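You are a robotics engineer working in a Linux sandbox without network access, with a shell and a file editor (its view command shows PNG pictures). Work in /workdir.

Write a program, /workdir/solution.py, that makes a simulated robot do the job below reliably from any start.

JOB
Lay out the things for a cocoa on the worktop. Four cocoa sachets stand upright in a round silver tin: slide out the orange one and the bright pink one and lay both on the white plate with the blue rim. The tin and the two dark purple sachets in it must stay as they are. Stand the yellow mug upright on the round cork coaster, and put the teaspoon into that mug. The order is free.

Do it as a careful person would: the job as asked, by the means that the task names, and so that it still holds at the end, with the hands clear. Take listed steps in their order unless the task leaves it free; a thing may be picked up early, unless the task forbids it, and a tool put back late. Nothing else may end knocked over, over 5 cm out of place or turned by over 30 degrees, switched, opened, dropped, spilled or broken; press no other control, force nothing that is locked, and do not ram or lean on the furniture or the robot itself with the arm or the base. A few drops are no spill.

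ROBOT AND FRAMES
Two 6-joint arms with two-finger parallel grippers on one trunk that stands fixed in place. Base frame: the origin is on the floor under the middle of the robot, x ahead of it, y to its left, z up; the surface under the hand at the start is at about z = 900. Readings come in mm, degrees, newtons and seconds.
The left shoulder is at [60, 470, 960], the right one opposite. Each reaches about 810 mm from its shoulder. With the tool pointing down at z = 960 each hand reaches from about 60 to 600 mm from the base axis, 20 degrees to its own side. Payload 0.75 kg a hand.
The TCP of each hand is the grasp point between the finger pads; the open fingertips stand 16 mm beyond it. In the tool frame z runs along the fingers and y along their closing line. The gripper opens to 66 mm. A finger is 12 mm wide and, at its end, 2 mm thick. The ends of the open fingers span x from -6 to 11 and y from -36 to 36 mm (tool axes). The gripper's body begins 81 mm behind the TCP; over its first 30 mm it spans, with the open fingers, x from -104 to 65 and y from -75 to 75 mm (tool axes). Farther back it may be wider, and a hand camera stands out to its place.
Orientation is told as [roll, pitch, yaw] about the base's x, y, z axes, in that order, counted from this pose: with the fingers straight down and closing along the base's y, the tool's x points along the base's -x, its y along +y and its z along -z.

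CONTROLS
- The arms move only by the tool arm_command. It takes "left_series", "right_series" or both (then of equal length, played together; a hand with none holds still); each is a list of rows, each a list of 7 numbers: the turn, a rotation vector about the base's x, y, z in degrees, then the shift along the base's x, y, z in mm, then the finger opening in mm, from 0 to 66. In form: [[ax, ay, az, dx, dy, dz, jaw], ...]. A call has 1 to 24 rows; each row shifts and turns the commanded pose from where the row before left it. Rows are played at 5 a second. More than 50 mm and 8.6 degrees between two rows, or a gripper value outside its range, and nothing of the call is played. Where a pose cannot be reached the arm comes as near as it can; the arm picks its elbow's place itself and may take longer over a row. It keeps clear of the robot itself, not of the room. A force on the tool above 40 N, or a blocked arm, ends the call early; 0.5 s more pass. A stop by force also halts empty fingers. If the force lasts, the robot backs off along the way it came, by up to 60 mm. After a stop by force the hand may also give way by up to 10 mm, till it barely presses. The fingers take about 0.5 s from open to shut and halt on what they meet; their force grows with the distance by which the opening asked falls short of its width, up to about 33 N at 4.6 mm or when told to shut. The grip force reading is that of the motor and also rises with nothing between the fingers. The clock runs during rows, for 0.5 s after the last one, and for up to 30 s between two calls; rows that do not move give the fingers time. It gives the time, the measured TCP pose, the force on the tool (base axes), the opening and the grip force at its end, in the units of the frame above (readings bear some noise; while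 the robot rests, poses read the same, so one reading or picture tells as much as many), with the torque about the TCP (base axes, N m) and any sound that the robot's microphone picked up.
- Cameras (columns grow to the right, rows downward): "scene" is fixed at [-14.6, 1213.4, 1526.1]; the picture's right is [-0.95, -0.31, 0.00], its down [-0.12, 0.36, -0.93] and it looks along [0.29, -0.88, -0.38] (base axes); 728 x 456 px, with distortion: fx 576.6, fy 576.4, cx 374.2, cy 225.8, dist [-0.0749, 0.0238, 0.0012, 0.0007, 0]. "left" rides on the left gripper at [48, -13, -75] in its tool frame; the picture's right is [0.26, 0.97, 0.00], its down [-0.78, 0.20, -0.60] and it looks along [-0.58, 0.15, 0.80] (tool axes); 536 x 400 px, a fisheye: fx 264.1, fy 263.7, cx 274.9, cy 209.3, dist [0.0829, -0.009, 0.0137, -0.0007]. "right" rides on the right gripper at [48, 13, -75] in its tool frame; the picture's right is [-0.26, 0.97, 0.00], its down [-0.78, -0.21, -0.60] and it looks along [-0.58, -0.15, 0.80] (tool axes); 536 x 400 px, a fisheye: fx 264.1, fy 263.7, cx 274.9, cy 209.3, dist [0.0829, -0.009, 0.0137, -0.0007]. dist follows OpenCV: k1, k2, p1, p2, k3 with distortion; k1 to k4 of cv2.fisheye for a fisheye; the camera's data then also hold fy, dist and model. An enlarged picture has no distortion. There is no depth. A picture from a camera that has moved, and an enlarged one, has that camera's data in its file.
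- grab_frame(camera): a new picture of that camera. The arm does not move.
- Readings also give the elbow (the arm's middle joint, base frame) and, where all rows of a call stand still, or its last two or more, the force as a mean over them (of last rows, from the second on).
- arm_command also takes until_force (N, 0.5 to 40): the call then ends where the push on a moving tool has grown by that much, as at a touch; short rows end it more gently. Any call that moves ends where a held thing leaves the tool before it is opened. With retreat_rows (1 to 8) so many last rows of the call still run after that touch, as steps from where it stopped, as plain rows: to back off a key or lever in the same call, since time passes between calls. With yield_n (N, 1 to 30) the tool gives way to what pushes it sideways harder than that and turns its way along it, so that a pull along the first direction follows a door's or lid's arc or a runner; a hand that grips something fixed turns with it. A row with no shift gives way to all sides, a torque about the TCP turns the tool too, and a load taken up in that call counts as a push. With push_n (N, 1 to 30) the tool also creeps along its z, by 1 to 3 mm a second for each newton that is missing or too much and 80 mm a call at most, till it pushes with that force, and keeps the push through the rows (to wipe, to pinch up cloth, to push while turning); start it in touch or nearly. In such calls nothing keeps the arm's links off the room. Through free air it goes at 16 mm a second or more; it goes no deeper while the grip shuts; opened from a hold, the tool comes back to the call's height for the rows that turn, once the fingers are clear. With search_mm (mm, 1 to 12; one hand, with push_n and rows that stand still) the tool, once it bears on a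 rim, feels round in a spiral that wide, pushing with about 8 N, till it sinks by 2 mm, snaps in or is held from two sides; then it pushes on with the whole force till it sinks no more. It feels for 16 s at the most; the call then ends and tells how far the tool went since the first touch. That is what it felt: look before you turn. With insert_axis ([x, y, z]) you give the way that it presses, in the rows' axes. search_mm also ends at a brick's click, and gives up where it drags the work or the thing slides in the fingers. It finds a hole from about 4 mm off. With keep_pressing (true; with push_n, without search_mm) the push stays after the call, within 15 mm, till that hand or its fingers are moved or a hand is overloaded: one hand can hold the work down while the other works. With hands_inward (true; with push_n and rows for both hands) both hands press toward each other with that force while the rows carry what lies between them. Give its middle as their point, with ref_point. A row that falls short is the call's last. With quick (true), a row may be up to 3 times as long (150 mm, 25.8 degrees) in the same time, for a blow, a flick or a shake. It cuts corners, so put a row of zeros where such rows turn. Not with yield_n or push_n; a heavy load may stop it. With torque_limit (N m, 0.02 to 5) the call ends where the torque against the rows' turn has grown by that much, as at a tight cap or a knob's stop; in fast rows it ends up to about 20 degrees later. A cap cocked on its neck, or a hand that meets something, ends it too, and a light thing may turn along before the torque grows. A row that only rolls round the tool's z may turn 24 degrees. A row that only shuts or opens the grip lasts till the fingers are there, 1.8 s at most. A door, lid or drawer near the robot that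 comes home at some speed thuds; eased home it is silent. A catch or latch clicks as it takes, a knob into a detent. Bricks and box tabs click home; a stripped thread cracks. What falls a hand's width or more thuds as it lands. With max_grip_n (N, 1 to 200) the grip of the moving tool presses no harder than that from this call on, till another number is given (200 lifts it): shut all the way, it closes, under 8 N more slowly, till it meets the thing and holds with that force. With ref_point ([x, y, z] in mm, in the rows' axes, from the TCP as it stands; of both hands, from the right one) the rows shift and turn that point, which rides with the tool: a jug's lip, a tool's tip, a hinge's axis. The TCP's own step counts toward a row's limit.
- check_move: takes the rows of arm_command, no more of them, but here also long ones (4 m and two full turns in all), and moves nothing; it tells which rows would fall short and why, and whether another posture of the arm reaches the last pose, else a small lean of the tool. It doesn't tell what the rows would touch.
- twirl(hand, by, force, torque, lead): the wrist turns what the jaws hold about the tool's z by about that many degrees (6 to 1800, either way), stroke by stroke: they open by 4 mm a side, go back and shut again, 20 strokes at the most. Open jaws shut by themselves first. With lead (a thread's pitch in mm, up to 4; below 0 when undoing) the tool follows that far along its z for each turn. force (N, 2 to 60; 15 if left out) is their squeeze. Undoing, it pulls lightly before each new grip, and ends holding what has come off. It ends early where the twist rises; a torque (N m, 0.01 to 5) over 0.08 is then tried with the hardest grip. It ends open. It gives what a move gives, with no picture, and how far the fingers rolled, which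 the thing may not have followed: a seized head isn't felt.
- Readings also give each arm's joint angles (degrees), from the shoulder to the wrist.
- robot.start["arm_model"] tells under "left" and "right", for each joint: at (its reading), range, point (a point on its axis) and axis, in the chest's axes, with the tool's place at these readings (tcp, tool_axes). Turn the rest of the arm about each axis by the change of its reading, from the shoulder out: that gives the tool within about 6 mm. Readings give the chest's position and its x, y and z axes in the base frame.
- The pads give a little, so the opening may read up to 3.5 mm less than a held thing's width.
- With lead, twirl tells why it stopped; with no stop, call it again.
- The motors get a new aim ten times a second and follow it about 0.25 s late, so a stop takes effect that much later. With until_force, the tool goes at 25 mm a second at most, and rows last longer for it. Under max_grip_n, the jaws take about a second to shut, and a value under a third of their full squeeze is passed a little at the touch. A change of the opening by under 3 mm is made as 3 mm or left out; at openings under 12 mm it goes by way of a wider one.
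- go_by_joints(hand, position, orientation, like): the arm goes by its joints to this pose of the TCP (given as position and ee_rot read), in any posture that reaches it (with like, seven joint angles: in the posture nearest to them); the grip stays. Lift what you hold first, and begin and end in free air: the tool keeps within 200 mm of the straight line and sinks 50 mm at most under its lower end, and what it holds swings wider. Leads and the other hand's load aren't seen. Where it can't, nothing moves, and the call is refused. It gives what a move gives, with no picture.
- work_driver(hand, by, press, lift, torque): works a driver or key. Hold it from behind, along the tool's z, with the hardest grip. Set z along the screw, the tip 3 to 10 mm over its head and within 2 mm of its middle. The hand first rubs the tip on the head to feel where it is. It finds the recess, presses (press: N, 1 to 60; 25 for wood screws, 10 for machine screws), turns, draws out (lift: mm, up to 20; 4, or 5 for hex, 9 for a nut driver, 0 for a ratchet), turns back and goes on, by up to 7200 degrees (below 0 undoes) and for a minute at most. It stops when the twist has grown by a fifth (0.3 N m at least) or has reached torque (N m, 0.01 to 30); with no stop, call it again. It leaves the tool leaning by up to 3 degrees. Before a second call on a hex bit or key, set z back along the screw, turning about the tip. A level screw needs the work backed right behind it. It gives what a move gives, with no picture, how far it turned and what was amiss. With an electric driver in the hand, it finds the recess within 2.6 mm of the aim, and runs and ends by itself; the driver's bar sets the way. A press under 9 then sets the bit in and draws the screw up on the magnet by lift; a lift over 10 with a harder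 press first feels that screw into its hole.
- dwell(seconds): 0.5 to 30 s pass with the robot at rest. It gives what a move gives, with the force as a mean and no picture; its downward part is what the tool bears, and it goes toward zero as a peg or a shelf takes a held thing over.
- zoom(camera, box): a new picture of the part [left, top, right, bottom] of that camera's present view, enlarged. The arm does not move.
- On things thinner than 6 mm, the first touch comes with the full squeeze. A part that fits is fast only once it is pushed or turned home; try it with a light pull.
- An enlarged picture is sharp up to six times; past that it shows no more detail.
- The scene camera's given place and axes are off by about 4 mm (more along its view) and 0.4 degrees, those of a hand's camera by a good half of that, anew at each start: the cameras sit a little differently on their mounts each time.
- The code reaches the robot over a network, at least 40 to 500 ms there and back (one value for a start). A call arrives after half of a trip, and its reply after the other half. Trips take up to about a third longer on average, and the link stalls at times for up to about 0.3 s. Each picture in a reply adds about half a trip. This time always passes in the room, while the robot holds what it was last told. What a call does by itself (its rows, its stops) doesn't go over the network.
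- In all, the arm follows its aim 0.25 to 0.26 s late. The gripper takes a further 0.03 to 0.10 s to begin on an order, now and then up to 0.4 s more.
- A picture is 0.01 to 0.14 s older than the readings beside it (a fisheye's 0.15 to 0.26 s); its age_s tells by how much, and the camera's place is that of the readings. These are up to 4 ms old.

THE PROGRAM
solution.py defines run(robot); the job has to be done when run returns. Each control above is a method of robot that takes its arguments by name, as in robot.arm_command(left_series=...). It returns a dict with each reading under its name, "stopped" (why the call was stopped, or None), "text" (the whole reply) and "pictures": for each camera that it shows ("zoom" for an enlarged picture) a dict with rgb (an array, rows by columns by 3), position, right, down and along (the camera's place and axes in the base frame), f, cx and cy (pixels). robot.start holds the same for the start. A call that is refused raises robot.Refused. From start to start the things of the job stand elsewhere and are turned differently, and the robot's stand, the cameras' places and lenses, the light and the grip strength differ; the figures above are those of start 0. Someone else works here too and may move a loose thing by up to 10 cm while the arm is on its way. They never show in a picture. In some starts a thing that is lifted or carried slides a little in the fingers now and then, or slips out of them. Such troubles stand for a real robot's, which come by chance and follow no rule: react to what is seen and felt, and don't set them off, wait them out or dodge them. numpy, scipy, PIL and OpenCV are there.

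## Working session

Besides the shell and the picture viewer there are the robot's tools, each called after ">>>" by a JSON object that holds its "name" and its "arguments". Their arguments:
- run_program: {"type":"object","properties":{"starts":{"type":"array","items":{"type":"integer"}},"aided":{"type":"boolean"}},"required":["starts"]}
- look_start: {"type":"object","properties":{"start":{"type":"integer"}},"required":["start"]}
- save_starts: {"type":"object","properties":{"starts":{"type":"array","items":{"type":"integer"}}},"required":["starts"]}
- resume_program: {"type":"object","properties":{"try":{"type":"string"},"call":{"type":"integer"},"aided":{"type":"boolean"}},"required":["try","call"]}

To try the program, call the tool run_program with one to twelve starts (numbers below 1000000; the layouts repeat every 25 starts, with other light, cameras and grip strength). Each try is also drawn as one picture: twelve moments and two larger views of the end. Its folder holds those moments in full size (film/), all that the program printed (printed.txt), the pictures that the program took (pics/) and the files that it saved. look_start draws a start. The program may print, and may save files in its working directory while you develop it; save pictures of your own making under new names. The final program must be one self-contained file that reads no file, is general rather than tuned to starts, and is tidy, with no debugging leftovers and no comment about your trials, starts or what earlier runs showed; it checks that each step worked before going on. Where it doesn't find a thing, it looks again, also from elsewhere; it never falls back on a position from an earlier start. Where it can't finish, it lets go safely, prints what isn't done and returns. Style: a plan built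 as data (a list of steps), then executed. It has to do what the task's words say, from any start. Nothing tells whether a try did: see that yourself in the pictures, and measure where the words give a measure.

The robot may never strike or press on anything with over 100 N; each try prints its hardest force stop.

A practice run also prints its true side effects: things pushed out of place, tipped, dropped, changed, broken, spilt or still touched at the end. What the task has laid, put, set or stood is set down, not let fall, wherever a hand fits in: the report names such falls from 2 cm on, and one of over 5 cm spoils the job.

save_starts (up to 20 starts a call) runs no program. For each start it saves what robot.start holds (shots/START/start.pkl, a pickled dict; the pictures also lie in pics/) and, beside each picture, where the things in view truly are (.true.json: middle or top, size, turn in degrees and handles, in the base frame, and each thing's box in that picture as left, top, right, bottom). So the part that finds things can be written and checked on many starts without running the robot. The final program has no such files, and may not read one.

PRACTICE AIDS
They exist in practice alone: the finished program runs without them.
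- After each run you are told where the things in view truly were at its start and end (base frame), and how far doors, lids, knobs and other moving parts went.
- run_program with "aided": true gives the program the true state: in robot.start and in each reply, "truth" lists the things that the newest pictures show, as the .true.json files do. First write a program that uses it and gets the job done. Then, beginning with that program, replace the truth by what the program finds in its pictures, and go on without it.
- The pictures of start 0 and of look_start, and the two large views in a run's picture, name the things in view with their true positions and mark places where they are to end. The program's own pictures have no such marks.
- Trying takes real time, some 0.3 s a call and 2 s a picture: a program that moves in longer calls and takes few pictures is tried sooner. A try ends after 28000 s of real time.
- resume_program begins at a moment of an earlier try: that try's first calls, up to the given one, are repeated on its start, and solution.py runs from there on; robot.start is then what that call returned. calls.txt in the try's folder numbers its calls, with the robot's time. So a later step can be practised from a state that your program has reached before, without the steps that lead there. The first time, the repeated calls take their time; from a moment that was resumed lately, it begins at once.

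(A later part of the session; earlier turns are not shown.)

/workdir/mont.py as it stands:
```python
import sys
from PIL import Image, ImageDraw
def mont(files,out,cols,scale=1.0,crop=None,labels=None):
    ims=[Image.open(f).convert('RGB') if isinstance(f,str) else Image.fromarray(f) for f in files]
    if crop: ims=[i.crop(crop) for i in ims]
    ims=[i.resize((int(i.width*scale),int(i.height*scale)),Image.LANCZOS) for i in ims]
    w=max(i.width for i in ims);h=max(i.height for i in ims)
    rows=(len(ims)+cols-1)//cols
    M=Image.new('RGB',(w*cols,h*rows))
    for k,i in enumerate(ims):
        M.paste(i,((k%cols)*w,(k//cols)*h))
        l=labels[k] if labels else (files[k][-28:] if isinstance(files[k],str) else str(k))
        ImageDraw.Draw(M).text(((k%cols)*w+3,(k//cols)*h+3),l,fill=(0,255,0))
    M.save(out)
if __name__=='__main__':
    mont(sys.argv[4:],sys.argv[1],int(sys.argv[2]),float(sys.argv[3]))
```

```bash
cd /workdir; ls -R runs/003_start2; head -c 4500 runs/003_start2/printed.txt; cat runs/003_start2/calls.txt | cut -c1-200; python3 -c "
import pickle
L=pickle.load(open('runs/003_start2/log.pkl','rb'))
for k,h,r in L:
    if k=='move': print(h,r['stopped'],[l for l in r['text'].split('\n') if not l.startswith(('left_','right_','chest'))])
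"
```

```text
runs/003_start2:
calls.txt
film
film.png
log.pkl
pics
printed.txt
solution.py

runs/003_start2/film:
00_0s.png
01_0s.png
02_5s.png
03_5s.png
04_5s.png
05_11s.png
06_11s.png
07_16s.png
08_16s.png
09_16s.png
10_16s.png
11_16s.png

runs/003_start2/pics:
000_left.json
000_left.png
000_right.json
000_right.png
000_scene.json
000_scene.png
002_right.json
002_right.png
004_right.json
004_right.png
005_zoom.json
005_zoom.png
008_left.json
008_left.png
010_left.json
010_left.png
011_zoom.json
011_zoom.png
013_left.json
013_left.png
016_left.json
016_left.png
018_left.json
018_left.png
020_left.json
020_left.png
021_zoom.json
021_zoom.png
023_zoom.json
023_zoom.png
<class 'list'> [{'name': 'cocoa sachet', 'centre': [399.0, 41.0, 971.0], 'size': [24.0, 10.0, 135.0], 'yaw': -67.0, 'tilt': 0, 'foot_top_z': [904.0, 1039.0]}, {'name': 'side plate', 'centre': [351.0, 391.0, 910.0], 'size': [190.0, 181.0, 20.0], 'yaw': 88.0, 'tilt': 0, 'foot_top_z': [900.0, 920.0]}, {'name': 'cocoa sachet', 'centre': [411.0, 71.0, 974.0], 'size': [24.0, 10.0, 141.0], 'yaw': -157.0, 'tilt': 0, 'foot_top_z': [904.0, 1045.0]}, {'name': 'mug', 'centre': [375.0, -183.0, 944.0], 'size': [116.0, 78.0, 88.0], 'yaw': -4.0, 'tilt': 0, 'foot_top_z': [900.0, 988.0], 'handles': [[425.0, -187.0, 950.0]]}, 
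['Refused', 'start']
right cmd [ 300. -200. 1150.] err [ 1.8  2.7 -4.4] roterr [-0.4  0.6  0. ] F [11.4, 14.0, 11.1] q [48.4, 4.7, 0.0, 67.6, 0.1, 109.2, 48.3] open 66.0 0.1 t 1.4 [] real 3.0
time: 1.4
left_position: [263.1, 123.9, 1174.0]
left_ee_rot: [0.7, 0.3, -0.1]
left_contact_force: [3.9, -4.1, 4.7]
left_torque: [0.05, 0.15, -0.08]
left_opening: 66.0
left_gripper_force: 0.0
left_joint angles: [59.6, 15.9, 0.0, 46.0, -0.1, 118.9, 59.5]
left_elbow: [131.0, 350.1, 1231.9]
right_position: [301.8, -197.3, 1145.6]
right_ee_rot: [-1.0, 1.0, 0.1]
right_contact_force: [11.4, 14.0, 11.1]
right_torque: [-0.25, 0.11, -0.07]
right_opening: 66.0
right_gripper_force: 0.1
right_joint angles: [48.4, 4.7, 0.0, 67.6, 0.1, 109.2, 48.3]
right_elbow: [116.2, -407.0, 1254.2]
right joints allow a turn about the tool's z of: [120.0, -220.0]
chest position: [0.1, 0.0, 960.0]
chest axes: [[1.0, 0.0, 0.0], [0.0, 1.0, 0.0], [0.0, 0.0, 1.0]]
dict_keys(['stopped', 'text', 'time', 'left_position', 'left_ee_rot', 'left_contact_force', 'left_torque', 'left_opening', 'left_gripper_force', 'left_joint angles', 'left_elbow', 'right_position', 'right_ee_rot', 'right_contact_force', 'right_torque', 'right_opening', 'right_gripper_force', 'right_joint angles', 'right_elbow', "right joints allow a turn about the tool's z of", 'chest position', 'chest axes', 'truth', 'pictures'])
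 grab real 2.3
taken
dict_keys(['stopped', 'text', 'taken', 'truth', 'pictures'])
right cmd [ 340. -183. 1080.] err [-2.6 -4.1  6.7] roterr [ 0.9 -0.5 -0. ] F [1.9, 2.7, 7.8] q [45.5, 7.3, 0.0, 75.7, 0.2, 96.7, 45.4] open 66.0 0.0 t 3.4 [] real 5.1
 grab real 1.9
 zoom real 1.9
2.52 times; it has an f, cx and cy of its own
{'position': array([ 289.5, -175. , 1162.2]), 'right': array([0.3, 1. , 0. ]), 'down': array([ 0.8, -0.2,  0.6]), 'along': array([ 0.6, -0.1, -0.8]), 'f': 666.1, 'cx': 267.5, 'cy': 279.9, 'age_s': 0.227, 'rgb': (536, 536, 3)}
left cmd [ 400.   50. 1150.] err [-98.2  52.9  18.6] roterr [-0.1 -0.2  0. ] F [-13.5, 19.1, -18.8] q [56.7, 29.0, 0.0, 25.4, -0.1, 126.2, 56.4] open 66.0 0.1 t 5.0 [] real 2.2
 grab real 2.3
left cmd [ 400.   50. 1090.] err [-95.5  49.6   5.1] roterr [0.9 0.7 0.1] F [14.0, -20.4, 11.5] q [56.5, 20.2, 0.0, 55.5, 0.1, 106.2, 56.4] open 66.0 0.0 t 6.8 [] real 4.3
 grab real 1.6
 zoom real 1.7
left cmd [ 400.   50. 1090.] err [-95.6  49.4   4.6] roterr [ 0.7  0.5 -0. ] F [13.7, -20.9, 10.9] q [56.6, 20.0, 0.0, 56.0, 0.1, 105.6, 56.4] open 25.2 0.1 t 8.9 [] real 3.5
 grab real 1.6
left cmd [ 400.   50. 1090.] err [-96.6  50.6   4.9] roterr [ 0.9  0.7 -0. ] F [-1.4, 2.0, -7.4] q [56.6, 19.9, 0.0, 56.0, 0.1, 106.0, 56.4] open 0.0 24.2 t 10.7 [] real 2.8
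 grab real 1.9
left cmd [ 300.  146. 1090.] err [-96.2  51.1  14.3] roterr [ 0.3  0.2 -0. ] F [7.4, -11.4, 7.4] q [62.1, -8.4, 0.0, 91.0, 0.2, 98.5, 61.9] open 66.0 0.1 t 13.1 [] real 3.9
 grab real 1.4
left cmd [295. 146. 980.] err [-97.7  55.2  20.5] roterr [-0.5 -0.2  0. ] F [4.5, -6.0, 5.9] q [62.9, -9.4, 0.0, 112.0, 0.2, 77.6, 62.6] open 66.0 0.0 t 15.3 [] real 3.3
 grab real 1.4
 zoom real 1.6
 zoom real 2.2
left hand would fall short: row 1 (row 1: joint 5 at its end (1 is at the shoulder); short by 162.0 mm and 0.0 degrees; no clear posture reaches the last pose from here)
dict_keys(['stopped', 'text', 'left hand would fall short', 'truth', 'pictures'])
1 1.4 s arm_command
2 1.6 s grab_frame
3 3.4 s arm_command
4 3.6 s grab_frame
5 3.9 s zoom
6 5.0 s arm_command
7 5.2 s grab_frame
8 6.8 s arm_command
9 7.0 s grab_frame
10 7.3 s zoom
11 8.9 s arm_command
12 9.1 s grab_frame
13 10.7 s arm_command
14 10.9 s grab_frame
15 13.1 s arm_command
16 13.3 s grab_frame
17 15.3 s arm_command
18 15.5 s grab_frame
19 15.8 s zoom
20 16.1 s zoom
21 16.4 s check_move
right None ['time: 1.4', "right joints allow a turn about the tool's z of: [120.0, -220.0]"]
right None ['time: 3.4', "right joints allow a turn about the tool's z of: [130.0, -220.0]"]
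left None ['time: 5.0', 'left hand out of reach, approached as far as the arm can: row 2 (row 2: joint 5 at its end (1 is at the shoulder); short by 5.0 mm and 0.0 degrees)', "left joints allow a turn about the tool's z of: [230.0, -110.0]"]
left None ['time: 6.8', "left joints allow a turn about the tool's z of: [230.0, -110.0]"]
left None ['time: 8.9', "left joints allow a turn about the tool's z of: [230.0, -110.0]"]
left None ['time: 10.7', "left joints allow a turn about the tool's z of: [230.0, -110.0]"]
left None ['time: 13.1', "left joints allow a turn about the tool's z of: [230.0, -110.0]"]
left None ['time: 15.3', "left joints allow a turn about the tool's z of: [230.0, -110.0]"]
```

```bash
cd /workdir; python3 mont.py v/a.png 4 0.9 runs/003_start2/pics/0{02,04,05,08,10,11,13,16,18,20,21,23}*.png
```

```text
(no output)
```

View /workdir/v/a.png

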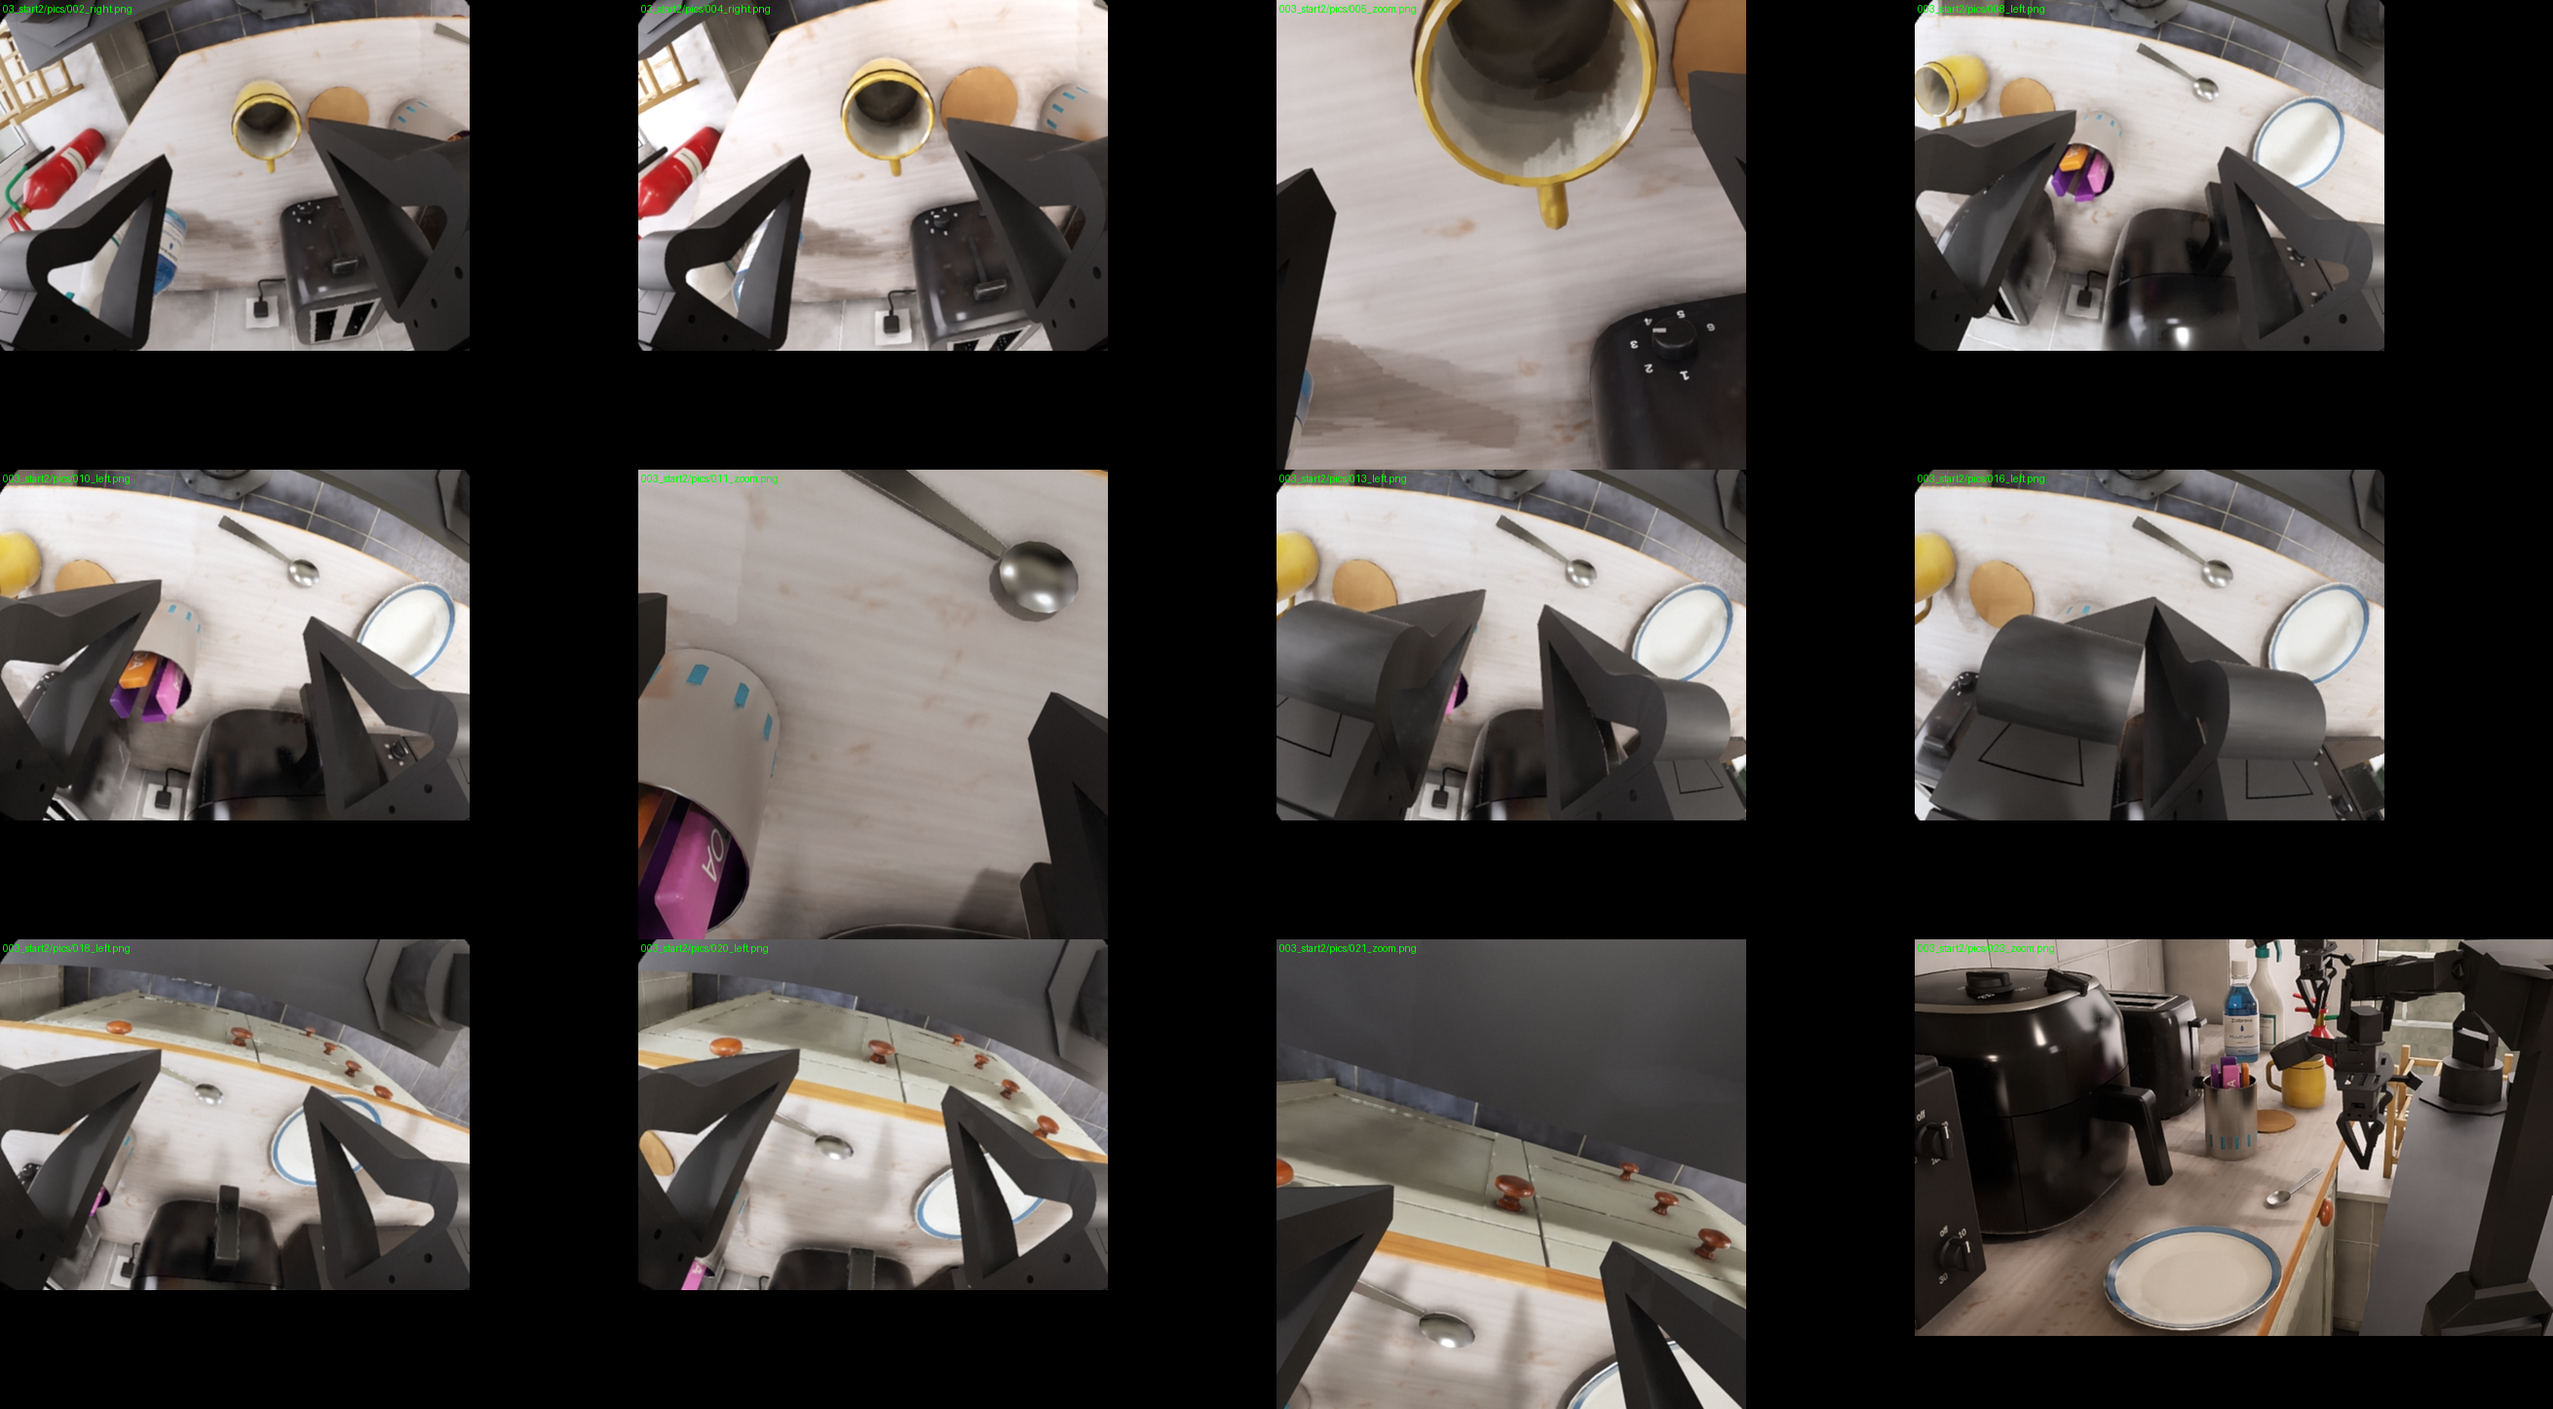

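```bash
cd /workdir; cat > kin.py <<'E'
import numpy as np
from scipy.spatial.transform import Rotation as Rot
D=np.pi/180
def rz(a): c,s=np.cos(a*D),np.sin(a*D);return np.array([[c,-s,0],[s,c,0],[0,0,1]])
def ry(a): c,s=np.cos(a*D),np.sin(a*D);return np.array([[c,0,s],[0,1,0],[-s,0,c]])
def rx(a): c,s=np.cos(a*D),np.sin(a*D);return np.array([[1,0,0],[0,c,-s],[0,s,c]])
L1,A1,L2,L3=305.85,11.22,300.0,199.75
LO=np.array([-175,-104,2,-175,-105,-175.]);HI=np.array([175,70,178,175,126,175.])
def sgn(h): return -1 if h=='left' else 1
def fk(h,q):
    m=sgn(h);S=np.array([60,-470.*m,960]);B=rz(m*q[0])
    E=S+B@ry(q[1]+A1)[:,2]*L1;F=B@ry(q[1]+q[2]);W=E+F[:,2]*L2
    R=F@rz(m*q[3])@ry(q[4])@rz(m*q[5])
    return W+R[:,2]*L3,R
def ik(h,p,R,near=None):
    m=sgn(h);S=np.array([60,-470.*m,960]);w=p-R[:,2]*L3-S
    az=np.arctan2(w[1],w[0])/D;r=np.hypot(w[0],w[1]);d=np.linalg.norm(w)
    c=(d*d-L1*L1-L2*L2)/(2*L1*L2)
    if abs(c)>1: return None
    e=np.arccos(c);a=np.arctan2(r,w[2])-np.arctan2(L2*np.sin(e),L1+L2*c)
    q1=a/D-A1;q2=e/D+A1
    M=(rz(az)@ry(q1+q2)).T@R
    q4=np.arccos(np.clip(M[2,2],-1,1))/D;q3=np.arctan2(M[1,2],M[0,2])/D;q5=np.arctan2(M[2,1],-M[2,0])/D
    wrap=lambda x:(x+180)%360-180
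    sols=[np.array([m*az,q1,q2,m*q3,q4,m*q5]),np.array([m*az,q1,q2,wrap(m*q3+180),-q4,wrap(m*q5+180)])]
    if near is None: return sols[0]
    for s in sols: s[[3,5]]=near[[3,5]]+wrap(s[[3,5]]-near[[3,5]])
    return min(sols,key=lambda s:np.abs(s-near).sum())
def tool(az,tilt,roll=0):
    "fingers lean by tilt from straight down toward azimuth az; roll 0: camera beneath"
    return rz(az)@ry(180-tilt)@rz(roll)
def q6(r,h): return np.delete(np.array(r[h+'_joint angles']),2)
E
cat > t2.py <<'E'
from kin import *
import pickle
np.set_printoptions(precision=1,suppress=True,linewidth=200)
R0=np.diag([-1.,1,-1])
def rpy(a): return Rot.from_euler('xyz',a,degrees=True).as_matrix()@R0
L=pickle.load(open('runs/003_start2/log.pkl','rb'))
for k,h,r in L:
    if k=='move':
        p,R=fk(h,q6(r,h));print(h,p-r[h+'_position'],Rot.from_matrix(R@rpy(r[h+'_ee_rot']).T).as_rotvec(degrees=True), ik(h,np.array(r[h+'_position']),rpy(r[h+'_ee_rot']))-q6(r,h))
for s in range(6):
    d=pickle.load(open(f'shots/{s}/start.pkl','rb'))
    for h in ['left','right']:
        m=d['arm_model'][h];p,R=fk(h,np.delete(m['at'],2));P=d['pictures'][h]
        C=np.array([P['right'],P['down'],P['along']])
        print(s,h,p-[0,0,960]-m['tcp'],(P['position']-p)@R,np.round(C@R,3).tolist(),P['f'],P['cx'],P['cy'],P['rgb'].shape)
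for y in [0,50,100]:
  for name,pt,az in [('pink',[411,y+21],-67),('orange',[399,y-9],-67),('orangeW',[399,y-9],23)]:
    for t in [35,45,55]:
        print(y,name,t,[ik('left',np.array([*pt,z]),tool(az,t,180)) for z in (1032,1160)])
E
python3 t2.py
```

```text
right [-0.1  0.1  0. ] [-0.1  0.1  0. ] [-0.  -0.1  0.1 -0.  -0.1  0. ]
right [-0.4  0.   0.1] [0.1 0.  0. ] [-0.   0.1 -0.1 -0.1  0.   0. ]
left [-0.4  0.1 -0.2] [ 0.   0.1 -0. ] [-0.   0.1 -0.2 -0.   0.  -0. ]
left [0.  0.4 0.4] [ 0.  0. -0.] [ 0.   0.   0.  -0.  -0.1  0. ]
left [-0.2 -0.3 -0.1] [-0.   0.1 -0. ] [-0.  -0.   0.  -0.1 -0.  -0. ]
left [-0.1 -0.1  0.4] [ 0.  0. -0.] [-0.  -0.1  0.2 -0.  -0.2 -0. ]
left [ 0.  -0.3  0.1] [-0.   0.1 -0. ] [ 0.  -0.1  0.1 -0.1 -0.   0.1]
left [-0.4 -0.2  0. ] [-0.   0.1 -0.1] [-0.  -0.   0.  -0.1 -0.   0. ]
0 left [-0.1  0.1  0. ] [ 47.7 -11.5 -74.3] [[0.257, 0.966, -0.002], [-0.775, 0.205, -0.597], [-0.577, 0.155, 0.802]] 264.1 274.9 209.3 (400, 536, 3)
0 right [-0.1  0.  -0. ] [ 47.7  12.5 -75.5] [[-0.256, 0.967, -0.002], [-0.776, -0.207, -0.596], [-0.577, -0.152, 0.803]] 264.1 274.9 209.3 (400, 536, 3)
1 left [-0.2  0.  -0. ] [ 47.4 -11.9 -74.4] [[0.257, 0.966, -0.001], [-0.775, 0.206, -0.598], [-0.578, 0.154, 0.802]] 264.1 274.9 209.3 (400, 536, 3)
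1 right [-0.1 -0.   0.1] [ 47.6  12.6 -75.3] [[-0.256, 0.967, -0.001], [-0.775, -0.206, -0.597], [-0.578, -0.152, 0.802]] 264.1 274.9 209.3 (400, 536, 3)
2 left [-0.1  0.  -0. ] [ 47.  -13.5 -74.5] [[0.256, 0.967, 0.001], [-0.775, 0.206, -0.597], [-0.577, 0.153, 0.802]] 264.1 274.9 209.3 (400, 536, 3)
2 right [-0. -0. -0.] [ 47.6  12.6 -75.6] [[-0.257, 0.966, 0.0], [-0.775, -0.206, -0.598], [-0.578, -0.154, 0.802]] 264.1 274.9 209.3 (400, 536, 3)
3 left [-0.1 -0.   0. ] [ 47.7 -11.8 -74.5] [[0.257, 0.966, 0.001], [-0.775, 0.206, -0.597], [-0.577, 0.153, 0.802]] 264.1 274.9 209.3 (400, 536, 3)
3 right [-0.1 -0.   0. ] [ 47.7  12.5 -75.4] [[-0.257, 0.966, 0.0], [-0.775, -0.206, -0.597], [-0.577, -0.153, 0.802]] 264.1 274.9 209.3 (400, 536, 3)
4 left [-0.1  0.   0. ] [ 47.2 -13.8 -74.5] [[0.256, 0.967, 0.002], [-0.777, 0.206, -0.595], [-0.576, 0.151, 0.804]] 264.1 274.9 209.3 (400, 536, 3)
4 right [-0.1 -0.   0.1] [ 47.5  12.4 -75.6] [[-0.258, 0.966, 0.002], [-0.776, -0.206, -0.596], [-0.576, -0.156, 0.803]] 264.1 274.9 209.3 (400, 536, 3)
5 left [-0.1  0.  -0. ] [ 47.1 -13.5 -74.4] [[0.257, 0.966, -0.0], [-0.775, 0.206, -0.597], [-0.577, 0.154, 0.802]] 264.1 274.9 209.3 (400, 536, 3)
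5 right [-0. -0.  0.] [ 47.9  12.6 -75.7] [[-0.256, 0.967, -0.001], [-0.776, -0.206, -0.597], [-0.577, -0.152, 0.802]] 264.1 274.9 209.3 (400, 536, 3)
0 pink 35 [array([ 48.3,  20.6,  74.1,  13.4,  52.6, 156.3]), array([ 48.3,  26.1,  40.2,  10.8,  80.3, 162.7])]
0 pink 45 [array([ 47.2,  16.2,  85. ,  23. ,  37.8, 147.1]), array([ 47.2,  16.8,  59.5,  15.9,  61.4, 157.9])]
0 pink 55 [array([ 46.1,  13.6,  94.1,  42.9,  25.4, 127.6]), array([ 46.1,  11. ,  73. ,  24.2,  45.5, 150.2])]
0 orange 35 [array([ 51.8,  23.9,  68.9,  10.8,  53.7, 161. ]), array([ 51.8,  32.6,  29. ,   8.7,  84.5, 166.6])]
0 orange 45 [array([ 50.9,  19. ,  80.7,  18.7,  37.9, 153.5]), array([ 50.9,  20.5,  53.7,  12.8,  62.5, 162.5])]
0 orange 55 [array([ 50. ,  16.2,  90.3,  36.1,  23.9, 136.4]), array([ 50. ,  14.1,  68.6,  19.7,  45.2, 156. ])]
0 orangeW 35 [None, None]
0 orangeW 45 [None, None]
0 orangeW 55 [array([ 70.9,  56.6,  19.6, -56.3, 100.9, -99.2]), None]
50 pink 35 [array([ 43.8,  13.4,  84.8,  17.1,  50.4, 149.6]), array([ 43.8,  15.7,  56.7,  13.5,  75.3, 157.1])]
50 pink 45 [array([ 42.3,   9.6,  94.4,  29.1,  37.4, 138.1]), array([ 42.3,   8.8,  70.9,  20. ,  59.7, 151.5])]
50 pink 55 [array([ 40.9,   7.5, 102.7,  51.6,  27.4, 116. ]), array([ 40.9,   4. ,  82.3,  30.2,  45.8, 142.2])]
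50 orange 35 [array([ 47.7,  15.9,  81.1,  14.2,  50.4, 154.8]), array([ 47.7,  19.1,  51.5,  11.2,  76.2, 161.3])]
50 orange 45 [array([ 46.5,  11.9,  91.2,  24.7,  36.3, 144.9]), array([ 46.5,  11.5,  67.1,  16.7,  59.3, 156.5])]
50 orange 55 [array([ 45.3,   9.5,  99.8,  46.3,  24.7, 123.6]), array([ 45.3,   6.3,  79.3,  25.6,  44.3, 148.2])]
50 orangeW 35 [array([ 63.8,  37.6,  45.9, -35. ,  93.5, -96.4]), None]
50 orangeW 45 [array([ 66.7,  36.8,  51.5, -45. ,  90.9, -91.4]), None]
50 orangeW 55 [array([ 69.1,  37. ,  56.2, -54.9,  89.8, -86.1]), None]
100 pink 35 [array([ 38.5,   7.1,  93.4,  21. ,  49.8, 142.1]), array([ 38.5,   8. ,  67.5,  16.6,  73.5, 151.2])]
100 pink 45 [array([ 36.5,   3.8, 102. ,  34.9,  38.8, 128.8]), array([ 36.5,   2.3,  79.3,  24.5,  60. , 144.6])]
100 pink 55 [array([ 34.6,   2.1, 109.7,  57.8,  31.2, 106.4]), array([ 34.6,  -2. ,  89.5,  36. ,  48.2, 134.1])]
100 orange 35 [array([ 42.9,   9.1,  90.7,  18.1,  49. , 147.8]), array([ 42.9,  10.3,  64.4,  14.2,  73.2, 155.7])]
100 orange 45 [array([ 41.3,   5.6,  99.8,  30.9,  36.7, 135.5]), array([ 41.3,   4.2,  76.9,  21.1,  58.7, 149.8])]
100 orange 55 [array([ 39.7,   3.6, 107.8,  54.4,  27.5, 112.5]), array([ 39.7,  -0.3,  87.6,  31.7,  45.6, 140.1])]
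100 orangeW 35 [array([ 61.1,  25.8,  65.9, -34.9,  85.3, -93.9]), array([  61.1,   39.4,   16.3,  -38.8,  114.5, -115.6])]
100 orangeW 45 [array([ 64.3,  25.7,  70.4, -45.3,  83.8, -87.6]), array([  64.3,   30.7,   37.1,  -46.6,  103.7, -107.9])]
100 orangeW 55 [array([ 67. ,  26.4,  74.3, -55.5,  83.8, -81.2]), array([  67. ,   27.4,   47.9,  -55.9,   98.3, -102.1])]
```

```bash
cd /workdir; cat kin.py > base.py; cat >> base.py <<'E'
import cv2, pickle, time
np.set_printoptions(precision=1,suppress=True,linewidth=200)
R0=np.diag([-1.,1,-1])
def rpy(a): return Rot.from_euler('xyz',a,degrees=True).as_matrix()@R0
LOG=[]
class Arm:
    def __init__(s,robot,h):
        s.r=robot;s.h=h;s.last=robot.start;s.p,s.R=s.pose();s.jaw=s.last[h+'_opening'];s.q=ik(h,s.p,s.R,q6(s.last,h))
    def pose(s): return np.array(s.last[s.h+'_position']),rpy(s.last[s.h+'_ee_rot'])
    def play(s,poses,jaw=None,hold=0,**kw):
        jaw=s.jaw if jaw is None else jaw;rows=[]
        for p,R in poses:
            rows.append([*map(float,Rot.from_matrix(R@s.R.T).as_rotvec(degrees=True)),*map(float,p-s.p),float(jaw)]);s.p,s.R=p,R
            s.q=ik(s.h,p,R,s.q)
        rows+=[[0,0,0,0,0,0,float(jaw)]]*hold;s.jaw=jaw;t=time.time()
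        while rows:
            r=s.r.arm_command(**{s.h+'_series':rows[:24]},**kw);rows=rows[24:];s.last=r
            ex=[l for l in r['text'].split('\n') if not l.startswith(('left_','right_','chest','time')) and 'allow a turn' not in l]
            if r['stopped'] or ex: print('STOP',r['stopped'],ex);break
        p,Q=s.pose()
        print(s.h,'cmd',s.p,'err',p-s.p,'qcmd',s.q,'qerr',np.round(ik(s.h,p,Q,s.q)-s.q,2).tolist(),'F',r[s.h+'_contact_force'],'open',r[s.h+'_opening'],'t',r['time'],'real %.1f'%(time.time()-t))
        LOG.append(('move',s.h,r,s.q.copy()))
        return r
    def joints(s,q,**kw):
        n=1
        while True:
            P=[fk(s.h,s.q+(q-s.q)*k/n) for k in range(n+1)]
            if all(np.linalg.norm(a[0]-b[0])<40 and Rot.from_matrix(a[1]@b[1].T).magnitude()<8*D for a,b in zip(P,P[1:])): break
            n+=1
        return s.play(P[1:],**kw)
    def go(s,p,R,**kw):
        q=ik(s.h,np.array(p,float),R)
        if q is None or (q<LO+3).any() or (q>HI-3).any(): print('unreachable',p,q);return None
        return s.joints(q,**kw)
    def line(s,d,n=1,**kw):
        return s.play([(s.p+np.array(d)*k/n,s.R) for k in range(1,n+1)],**kw)
    def grab(s,cam=None):
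        r=s.r.grab_frame(camera=cam or s.h);LOG.append(('grab',s.h,r,s.last));return r
    def zoom(s,box,cam=None):
        r=s.r.zoom(camera=cam or s.h,box=box);LOG.append(('zoom',s.h,r,s.last));return r
E
cat base.py > solution.py; cat >> solution.py <<'E'
def run(robot):
    L=Arm(robot,'left');Rr=Arm(robot,'right')
    def look(A,p,az,t,roll):
        if A.go(p,tool(az,t,roll),hold=2) is not None: A.grab()
    Rr.go([280,-400,1130],tool(15,15,0))
    look(L,[330,100,1130],-50,15,0)
    look(L,[330,100,1100],-50,10,50)
    look(L,[330,250,1100],-40,10,50)
    look(L,[330,250,1120],-40,25,110)
    look(L,[330,250,1150],-55,45,170)
    look(L,[380,150,1150],-67,45,180)
    look(L,[400,60,1150],-67,45,180)
    look(L,[405,60,1090],-67,45,180)
    L.zoom([175,60,375,260])
    L.zoom([300,50,728,400],'scene')
    for d in [[0,0,0],[0,0,2],[0,0,2],[0,0,2],[0,0,4],[0,0,4],[0,0,4],[0,0,-4],[0,0,-4],[0,0,-4],[0,0,-4],[0,0,-4],[3,3,0],[3,3,0],[3,3,0],[-3,-3,0],[-3,-3,0],[-3,-3,0]]: L.line(d)
    look(L,[330,0,1100],-75,45,180)
    look(L,[300,120,1020],-75,35,180)
    look(L,[330,300,1020],-55,35,180)
    look(L,[330,300,1100],-30,45,90)
    look(L,[330,300,1000],-30,50,0)
    L.zoom([300,50,728,456],'scene')
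    look(L,[330,200,1080],-50,30,-70)
    look(L,[330,150,1100],-50,35,-160)
    L.go([280,400,1130],tool(-15,15,-60))
    look(Rr,[330,-200,1130],45,15,0)
    look(Rr,[330,-200,1100],45,10,-50)
    look(Rr,[330,-200,1120],45,25,-110)
    look(Rr,[350,-180,1150],55,45,-170)
    look(Rr,[350,-180,1050],55,35,-170)
    look(Rr,[380,-80,1100],60,45,-170)
    look(Rr,[380,20,1120],65,45,-170)
    look(Rr,[300,60,1050],75,45,-170)
    look(Rr,[300,-100,1050],55,25,-90)
    look(Rr,[300,-100,1050],55,15,0)
    look(Rr,[320,-150,1080],50,20,90)
    look(Rr,[320,-150,1100],50,35,160)
    pickle.dump(LOG,open('log.pkl','wb'))
E
```

```text
(no output)
```

>>> {"name": "run_program", "arguments": {"starts": [3]}}

```text
start 3: the program ran to its end; ended at 143 s after 79 calls; force stops 0; side effects: none; picture: runs/004_start3/film.png
truly, at the start (base frame, mm): cocoa sachet middle [399.0, 41.0, 971.0], turned -67.0 degrees; side plate middle [381.0, 347.0, 910.0], turned -75.0 degrees; cocoa sachet middle [411.0, 71.0, 974.0], turned -157.0 degrees; mug middle [401.0, -256.0, 944.0], turned 34.0 degrees; cork coaster middle [312.0, -74.0, 902.0], turned 17.0 degrees; teaspoon middle [286.0, 97.0, 904.0], turned -85.0 degrees; cocoa sachet middle [429.0, 29.0, 974.0], turned 23.0 degrees; cocoa sachet middle [441.0, 59.0, 971.0], turned 113.0 degrees; sachet tin middle [420.0, 50.0, 957.0], turned 0.0 degrees; air fryer timer middle [561.0, 238.0, 1188.0], turned to 0.0 degrees (shut 0.0, open 210.0); toaster cancel button middle [540.0, -80.0, 938.0], slid to -0.0 (shut 0.0, open 2.0); toaster browning dial middle [536.0, -140.0, 938.0], turned to 100.0 degrees (shut 0.0, open 250.0); air fryer basket middle [572.0, 250.0, 990.0], slid to 0.0 (shut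 0.0, open 200.0); air fryer heat dial middle [627.0, 295.0, 1198.0], turned to 0.0 degrees (shut 0.0, open 240.0); toaster lever middle [646.0, -110.0, 1026.0], slid to -0.0 (shut 0.0, open 76.0); lid middle [548.0, -415.0, 1101.0], turned -160.0 degrees
truly, at the end (base frame, mm): cocoa sachet middle [399.0, 41.0, 971.0], turned -67.0 degrees; side plate middle [381.0, 347.0, 910.0], turned -75.0 degrees; cocoa sachet middle [411.0, 71.0, 974.0], turned -157.0 degrees; mug middle [401.0, -256.0, 944.0], turned 34.0 degrees; cork coaster middle [312.0, -74.0, 902.0], turned 17.0 degrees; teaspoon middle [286.0, 97.0, 904.0], turned -85.0 degrees; cocoa sachet middle [429.0, 29.0, 974.0], turned 23.0 degrees; sachet tin middle [420.0, 50.0, 957.0], turned 0.0 degrees; cocoa sachet middle [441.0, 59.0, 971.0], turned 113.0 degrees; toaster browning dial middle [536.0, -140.0, 938.0], turned to 100.0 degrees (shut 0.0, open 250.0); toaster cancel button middle [540.0, -80.0, 938.0], slid to -0.0 (shut 0.0, open 2.0); mini oven heat dial middle [551.0, 502.0, 1095.0], turned to 0.0 degrees (shut 0.0, open 240.0); mini oven timer middle [551.0, 502.0, 975.0], turned to 0.0 degrees (shut 0.0, open 210.0); air fryer timer middle [561.0, 238.0, 1188.0], turned to 0.0 degrees (shut 0.0, open 210.0); toaster lever middle [646.0, -110.0, 1026.0], slid to -0.0 (shut 0.0, open 76.0); lid middle [548.0, -415.0, 1101.0], turned -160.0 degrees
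truly, parts that move: air fryer timer turns from 0 (shut) to 210 (open) degrees: 0 at the start, 0 to 0 on the way, 0 at the end; toaster cancel button slides from 0 (shut) to 2 (open) mm: -0 at the start, -0 to -0 on the way, -0 at the end; toaster browning dial turns from 0 (shut) to 250 (open) degrees: 100 at the start, 100 to 100 on the way, 100 at the end; air fryer basket slides from 0 (shut) to 200 (open) mm: 0 at the start, 0 to 0 on the way, 0 at the end; air fryer heat dial turns from 0 (shut) to 240 (open) degrees: 0 at the start, 0 to 0 on the way, 0 at the end; toaster lever slides from 0 (shut) to 76 (open) mm: -0 at the start, -0 to -0 on the way, -0 at the end; second spray bottle trigger turns from 0 (shut) to 20 (open) degrees: -0 at the start, -0 to -0 on the way, -0 at the end; plate cupboard drawer slides from 0 (shut) to 376 (open) mm: 0 at the start, 0 to 0 on the way, 0 at the end
[-7.4, 7.7, -7.4] open 65.9 t 82.7 real 5.8
left cmd [ 330.  150. 1100.] err [-3.4  6.2  2. ] qcmd [ 49.8 -10.4 100.9   0.2  54.6 159.7] qerr [0.4, -0.64, -0.19, -1.47, 2.06, 1.28] F [-7.5, 10.3, -5.9] open 65.9 t 87.2 real 7.9
left cmd [ 280.  400. 1130.] err [2.  0.5 3.8] qcmd [ 18.4 -32.4 107.4  -0.9  90.   63.3] qerr [-0.31, 0.41, -0.98, 0.05, 0.42, -0.18] F [8.3, -4.2, 7.3] open 65.9 t 90.8 real 7.7
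right cmd [ 330. -200. 1130.] err [-2.8 -5.7  2.9] qcmd [45.  -4.5 83.1  0.  86.4 -0. ] qerr [-0.95, -0.9, 0.41, 1.19, 0.71, -0.78] F [-9.1, -10.3, -8.6] open 65.9 t 93.4 real 6.1
right cmd [ 330. -200. 1100.] err [-1.3 -3.1  7.5] qcmd [ 45.   -2.   85.3   0.   86.7 -50. ] qerr [-0.88, -0.09, -1.38, 1.31, 1.95, -0.9] F [-1.3, -1.4, 3.3] open 65.9 t 96.8 real 5.4
right cmd [ 330. -200. 1120.] err [ 2.6 -1.4 -3.8] qcmd [  45.   -11.3   94.6    0.    71.7 -110. ] qerr [-0.56, 2.12, -2.28, 0.28, 3.4, -0.49] F [10.8, 8.3, 7.4] open 65.9 t 100.4 real 8.3
right cmd [ 350. -180. 1150.] err [ 1.2  0.  -4.4] qcmd [ 39.8 -16.2 101.1  13.6  51.9 170.7] qerr [0.54, 1.37, -1.68, -2.14, 2.62, 1.47] F [7.3, 10.1, 7.5] open 65.9 t 110.8 real 24.8
right cmd [ 350. -180. 1050.] err [-1.6 -4.6  7.5] qcmd [ 41.2 -10.7 110.8  10.9  46.3 171. ] qerr [0.23, -0.62, -1.26, -2.01, 2.63, 2.02] F [1.1, -1.0, 7.2] open 65.9 t 113.5 real 3.7
right cmd [ 380.  -80. 1100.] err [-2.5 -6.3  0. ] qcmd [ 47.    1.3  92.   13.4  43.2 170.9] qerr [0.24, -0.39, -0.49, -2.46, 2.56, 2.3] F [-8.8, -10.8, -4.7] open 65.9 t 116.1 real 3.6
unreachable [380, 20, 1120] [ 54.3  17.7  65.9   9.6  52.3 176.5]
right cmd [ 300.   60. 1050.] err [-1.3 -6.5 -1. ] qcmd [ 62.7  17.2  80.1  13.8  39.2 170.4] qerr [0.26, -0.42, -0.2, -2.62, 2.37, 2.59] F [-6.4, -14.8, -2.2] open 65.9 t 119.1 real 4.3
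right cmd [ 300. -100. 1050.] err [-1.3 -0.1 -7.8] qcmd [ 57.5  -0.3  95.9  -1.2  59.4 -87.1] qerr [-0.29, 1.82, -1.55, 1.1, 2.9, -0.93] F [5.7, 11.9, -0.4] open 65.9 t 129.2 real 17.2
right cmd [ 300. -100. 1050.] err [-2.7 -4.2  3.3] qcmd [57.3  5.8 86.  -0.6 73.2  2.4] qerr [-0.59, -0.88, 0.47, 1.34, 0.58, -1.43] F [-8.6, -11.8, -6.8] open 65.9 t 133.6 real 8.3
right cmd [ 320. -150. 1080.] err [-0.1  0.7 -5.7] qcmd [51.1 -2.9 92.  -0.4 71.  91.1] qerr [0.36, 0.71, 0.05, -0.64, 0.25, 0.17] F [8.9, 13.6, 4.2] open 65.9 t 138.1 real 7.4
right cmd [ 320. -150. 1100.] err [ 0.9 -1.  -5.5] qcmd [ 51.3 -11.6 102.1  -0.9  54.6 161.5] qerr [0.48, 1.35, -1.24, -1.61, 2.46, 0.78] F [7.4, 8.2, 3.9] open 65.9 t 141.9 real 6.5
```

```bash
cd /workdir; head -34 runs/004_start3/printed.txt | sed 's/open 6[0-9.]*//; s/^left cmd//' ; python3 mont.py v/a.png 5 0.7 $(ls runs/004_start3/pics/*left.png | tail -n +2)
```

```text
right cmd [ 280. -400. 1130.] err [ 1.6 -0.1  4.5] qcmd [ 18.4 -32.4 107.4  -0.9  90.    3.3] qerr [-1.47, 1.05, -1.7, 1.53, 1.49, -1.49] F [8.6, 4.1, 9.0]  t 2.6 real 5.2
 [ 330.  100. 1130.] err [  0.5  -2.7 -11.6] qcmd [54.4 11.4 63.1 -1.1 90.6  4.2] qerr [-0.3, 1.3, 0.15, 1.03, 0.28, 0.04] F [11.5, -18.7, 11.2]  t 5.3 real 5.0
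 [ 330.  100. 1100.] err [-1.9  2.1  4.6] qcmd [ 54.2  13.8  64.7  -0.7  91.5 -45.9] qerr [-0.5, 0.12, -1.14, 1.24, 1.69, -0.27] F [-3.0, 3.8, -1.7]  t 8.9 real 7.1
 [ 330.  250. 1100.] err [-0.3 -0.2 -4.2] qcmd [ 39.1  -8.4  92.4   0.2  86.  -50.9] qerr [-0.68, 1.54, -1.07, 1.29, 2.02, -0.59] F [11.5, -9.9, 8.1]  t 11.7 real 6.2
 [ 330.  250. 1120.] err [ 1.6  0.6 -2.4] qcmd [  38.9  -17.6  100.5    0.5   72.1 -111.1] qerr [-0.52, 1.96, -2.1, 0.5, 3.1, -0.12] F [11.1, -7.6, 7.3]  t 15.3 real 8.9
 [ 330.  250. 1150.] err [ 1.5  1.  -1.7] qcmd [ 28.9 -26.8 109.8  21.8  57.  158.6] qerr [0.53, 1.14, -1.6, -2.22, 2.08, 1.84] F [7.6, -5.3, 4.1]  t 25.9 real 23.3
 [ 380.  150. 1150.] err [-1.6  3.6  1.4] qcmd [ 35.7  -6.1  91.1  25.9  57.4 142. ] qerr [0.44, -0.23, -0.72, -2.41, 1.37, 2.5] F [-10.7, 6.3, -8.3]  t 28.5 real 3.8
 [ 400.   60. 1150.] err [-1.2  3.9  0.2] qcmd [ 44.5   8.4  73.4  18.8  57.  153.2] qerr [0.32, -0.07, -0.7, -2.08, 1.72, 1.96] F [-10.8, 11.9, -10.1]  t 31.1 real 4.5
 [ 405.   60. 1090.] err [-1.6  3.   2.9] qcmd [ 44.    8.5  84.6  22.4  46.4 147.4] qerr [0.38, -0.15, -1.1, -2.64, 2.04, 2.67] F [1.6, -2.9, 6.3]  t 33.6 real 4.8
 [ 405.   60. 1090.] err [-1.6  3.2  1.7] qcmd [ 44.    8.5  84.6  22.4  46.4 147.4] qerr [0.36, -0.11, -0.96, -2.6, 1.99, 2.66] F [-0.2, -2.3, 5.2]  t 36.8 real 3.7
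 [ 405.   60. 1092.] err [-1.5  3.2 -0.5] qcmd [ 44.    8.5  84.3  22.3  46.8 147.6] qerr [0.38, -0.09, -0.57, -2.55, 1.57, 2.6] F [-6.0, 5.2, -2.4]  t 37.9 real 3.2
 [ 405.   60. 1094.] err [-1.9  3.4 -2.8] qcmd [ 44.    8.5  83.9  22.1  47.1 147.8] qerr [0.37, -0.09, -0.18, -2.35, 1.34, 2.34] F [-7.3, 6.7, -5.1]  t 39.1 real 2.7
 [ 405.   60. 1096.] err [-2.   3.7 -3. ] qcmd [ 44.    8.5  83.5  22.   47.5 148. ] qerr [0.38, -0.11, -0.17, -2.45, 1.42, 2.55] F [-8.9, 8.9, -7.1]  t 40.2 real 3.3
 [ 405.   60. 1100.] err [-1.6  3.6 -3. ] qcmd [ 44.    8.5  82.8  21.7  48.2 148.4] qerr [0.37, -0.04, -0.25, -2.44, 1.44, 2.44] F [-8.5, 9.2, -7.0]  t 41.4 real 2.3
 [ 405.   60. 1104.] err [-1.9  3.2 -3.1] qcmd [ 44.    8.5  82.1  21.5  48.9 148.8] qerr [0.4, -0.0, -0.28, -2.35, 1.46, 2.32] F [-9.2, 9.5, -7.1]  t 42.6 real 2.0
 [ 405.   60. 1108.] err [-1.5  3.3 -2.6] qcmd [ 44.    8.5  81.3  21.3  49.6 149.2] qerr [0.39, 0.03, -0.42, -2.41, 1.55, 2.42] F [-9.4, 10.2, -7.1]  t 43.7 real 3.0
 [ 405.   60. 1104.] err [-1.1  2.9  2.2] qcmd [ 44.    8.5  82.1  21.5  48.9 148.8] qerr [0.37, 0.04, -1.26, -2.57, 2.13, 2.67] F [-0.4, 0.3, 2.9]  t 44.9 real 2.7
 [ 405.   60. 1100.] err [-0.7  3.1  2.1] qcmd [ 44.    8.5  82.8  21.7  48.2 148.4] qerr [0.36, 0.02, -1.22, -2.71, 2.06, 2.77] F [3.6, -2.3, 4.9]  t 46.0 real 3.0
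 [ 405.   60. 1096.] err [-1.   2.7  2. ] qcmd [ 44.    8.5  83.5  22.   47.5 148. ] qerr [0.43, 0.02, -1.2, -2.81, 2.0, 2.9] F [3.6, -4.1, 7.2]  t 47.2 real 2.0
 [ 405.   60. 1092.] err [-1.1  3.   0.7] qcmd [ 44.    8.5  84.3  22.3  46.8 147.6] qerr [0.41, 0.01, -0.98, -2.81, 1.9, 2.94] F [3.0, -2.9, 6.2]  t 48.3 real 2.0
 [ 405.   60. 1088.] err [-1.1  3.   1. ] qcmd [ 44.    8.6  85.   22.5  46.1 147.2] qerr [0.41, -0.01, -1.02, -2.87, 1.94, 3.02] F [4.3, -4.2, 5.7]  t 49.5 real 2.0
 [ 408.   63. 1088.] err [-2.8  1.2  1. ] qcmd [ 43.4   8.6  85.   23.   46.3 146.5] qerr [0.73, -0.04, -0.92, -3.01, 1.68, 3.18] F [-1.0, -0.5, 0.8]  t 50.6 real 3.0
 [ 411.   66. 1088.] err [-1.3  1.8  1.3] qcmd [ 42.8   8.6  84.9  23.5  46.6 145.7] qerr [0.58, -0.06, -0.86, -2.98, 1.39, 3.05] F [-1.0, -0.5, 1.9]  t 51.8 real 3.5
 [ 414.   69. 1088.] err [-2.   1.4  1. ] qcmd [ 42.2   8.6  84.9  24.   46.8 145. ] qerr [0.65, -0.09, -0.77, -2.9, 1.33, 3.02] F [-1.8, -1.3, 0.6]  t 53.0 real 3.2
 [ 411.   66. 1088.] err [-0.4  3.4  0.7] qcmd [ 42.8   8.6  84.9  23.5  46.6 145.7] qerr [0.24, -0.04, -0.82, -2.49, 1.66, 2.53] F [1.3, 1.0, 2.2]  t 54.1 real 3.1
 [ 408.   63. 1088.] err [-1.   3.7  0.1] qcmd [ 43.4   8.6  85.   23.   46.3 146.5] qerr [0.3, -0.07, -0.76, -2.66, 1.8, 2.67] F [1.8, 0.5, 2.2]  t 55.3 real 3.2
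 [ 405.   60. 1088.] err [-1.1  3.3 -0.3] qcmd [ 44.    8.6  85.   22.5  46.1 147.2] qerr [0.3, 0.01, -0.79, -2.51, 1.83, 2.56] F [0.3, 2.2, 2.0]  t 56.5 real 3.0
 [ 330.    0. 1100.] err [-1.9  4.4  0.8] qcmd [ 55.    9.3  81.7  19.2  47.4 152.3] qerr [0.44, -0.33, -0.49, -2.58, 1.81, 2.43] F [-8.6, 13.6, -5.6]  t 58.4 real 5.6
 [ 300.  120. 1020.] err [-1.4  1.9 -6.6] qcmd [ 48.7  -5.6 111.3  21.3  44.3 142.3] qerr [0.59, 0.87, -0.66, -2.56, 1.65, 2.67] F [9.6, -11.9, 2.4]  t 61.3 real 5.9
 [ 330.  300. 1020.] err [ 0.   1.8 -0.3] qcmd [ 20.4 -25.  129.2  25.6  48.8 133. ] qerr [0.61, 0.62, -1.22, -2.69, 1.61, 2.59] F [11.4, -7.3, 0.1]  t 64.5 real 6.5
 [ 330.  300. 1100.] err [-0.8  2.4 -4.2] qcmd [ 33.9 -34.7 124.6  -3.9  45.3 -84.5] qerr [-1.41, 1.11, -1.24, 2.6, 3.01, -2.83] F [3.4, -2.2, -7.2]  t 73.9 real 22.7
 [ 330.  300. 1000.] err [-2.1  3.2  6.6] qcmd [ 34.2 -32.3 145.2 -10.8  17.4  13.1] qerr [-1.56, -1.58, -0.31, 7.19, 1.37, -8.3] F [0.9, -1.0, 6.8]  t 78.4 real 9.2
 [ 330.  200. 1080.] err [-2.8  5.2  2.2] qcmd [ 43.2 -14.5 106.8   4.   57.9  62. ] qerr [-0.1, -1.41, 1.08, -0.41, -0.28, 0.14] F [-7.4, 7.7, -7.4]  t 82.7 real 5.8
 [ 330.  150. 1100.] err [-3.4  6.2  2. ] qcmd [ 49.8 -10.4 100.9   0.2  54.6 159.7] qerr [0.4, -0.64, -0.19, -1.47, 2.06, 1.28] F [-7.5, 10.3, -5.9]  t 87.2 real 7.9
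```

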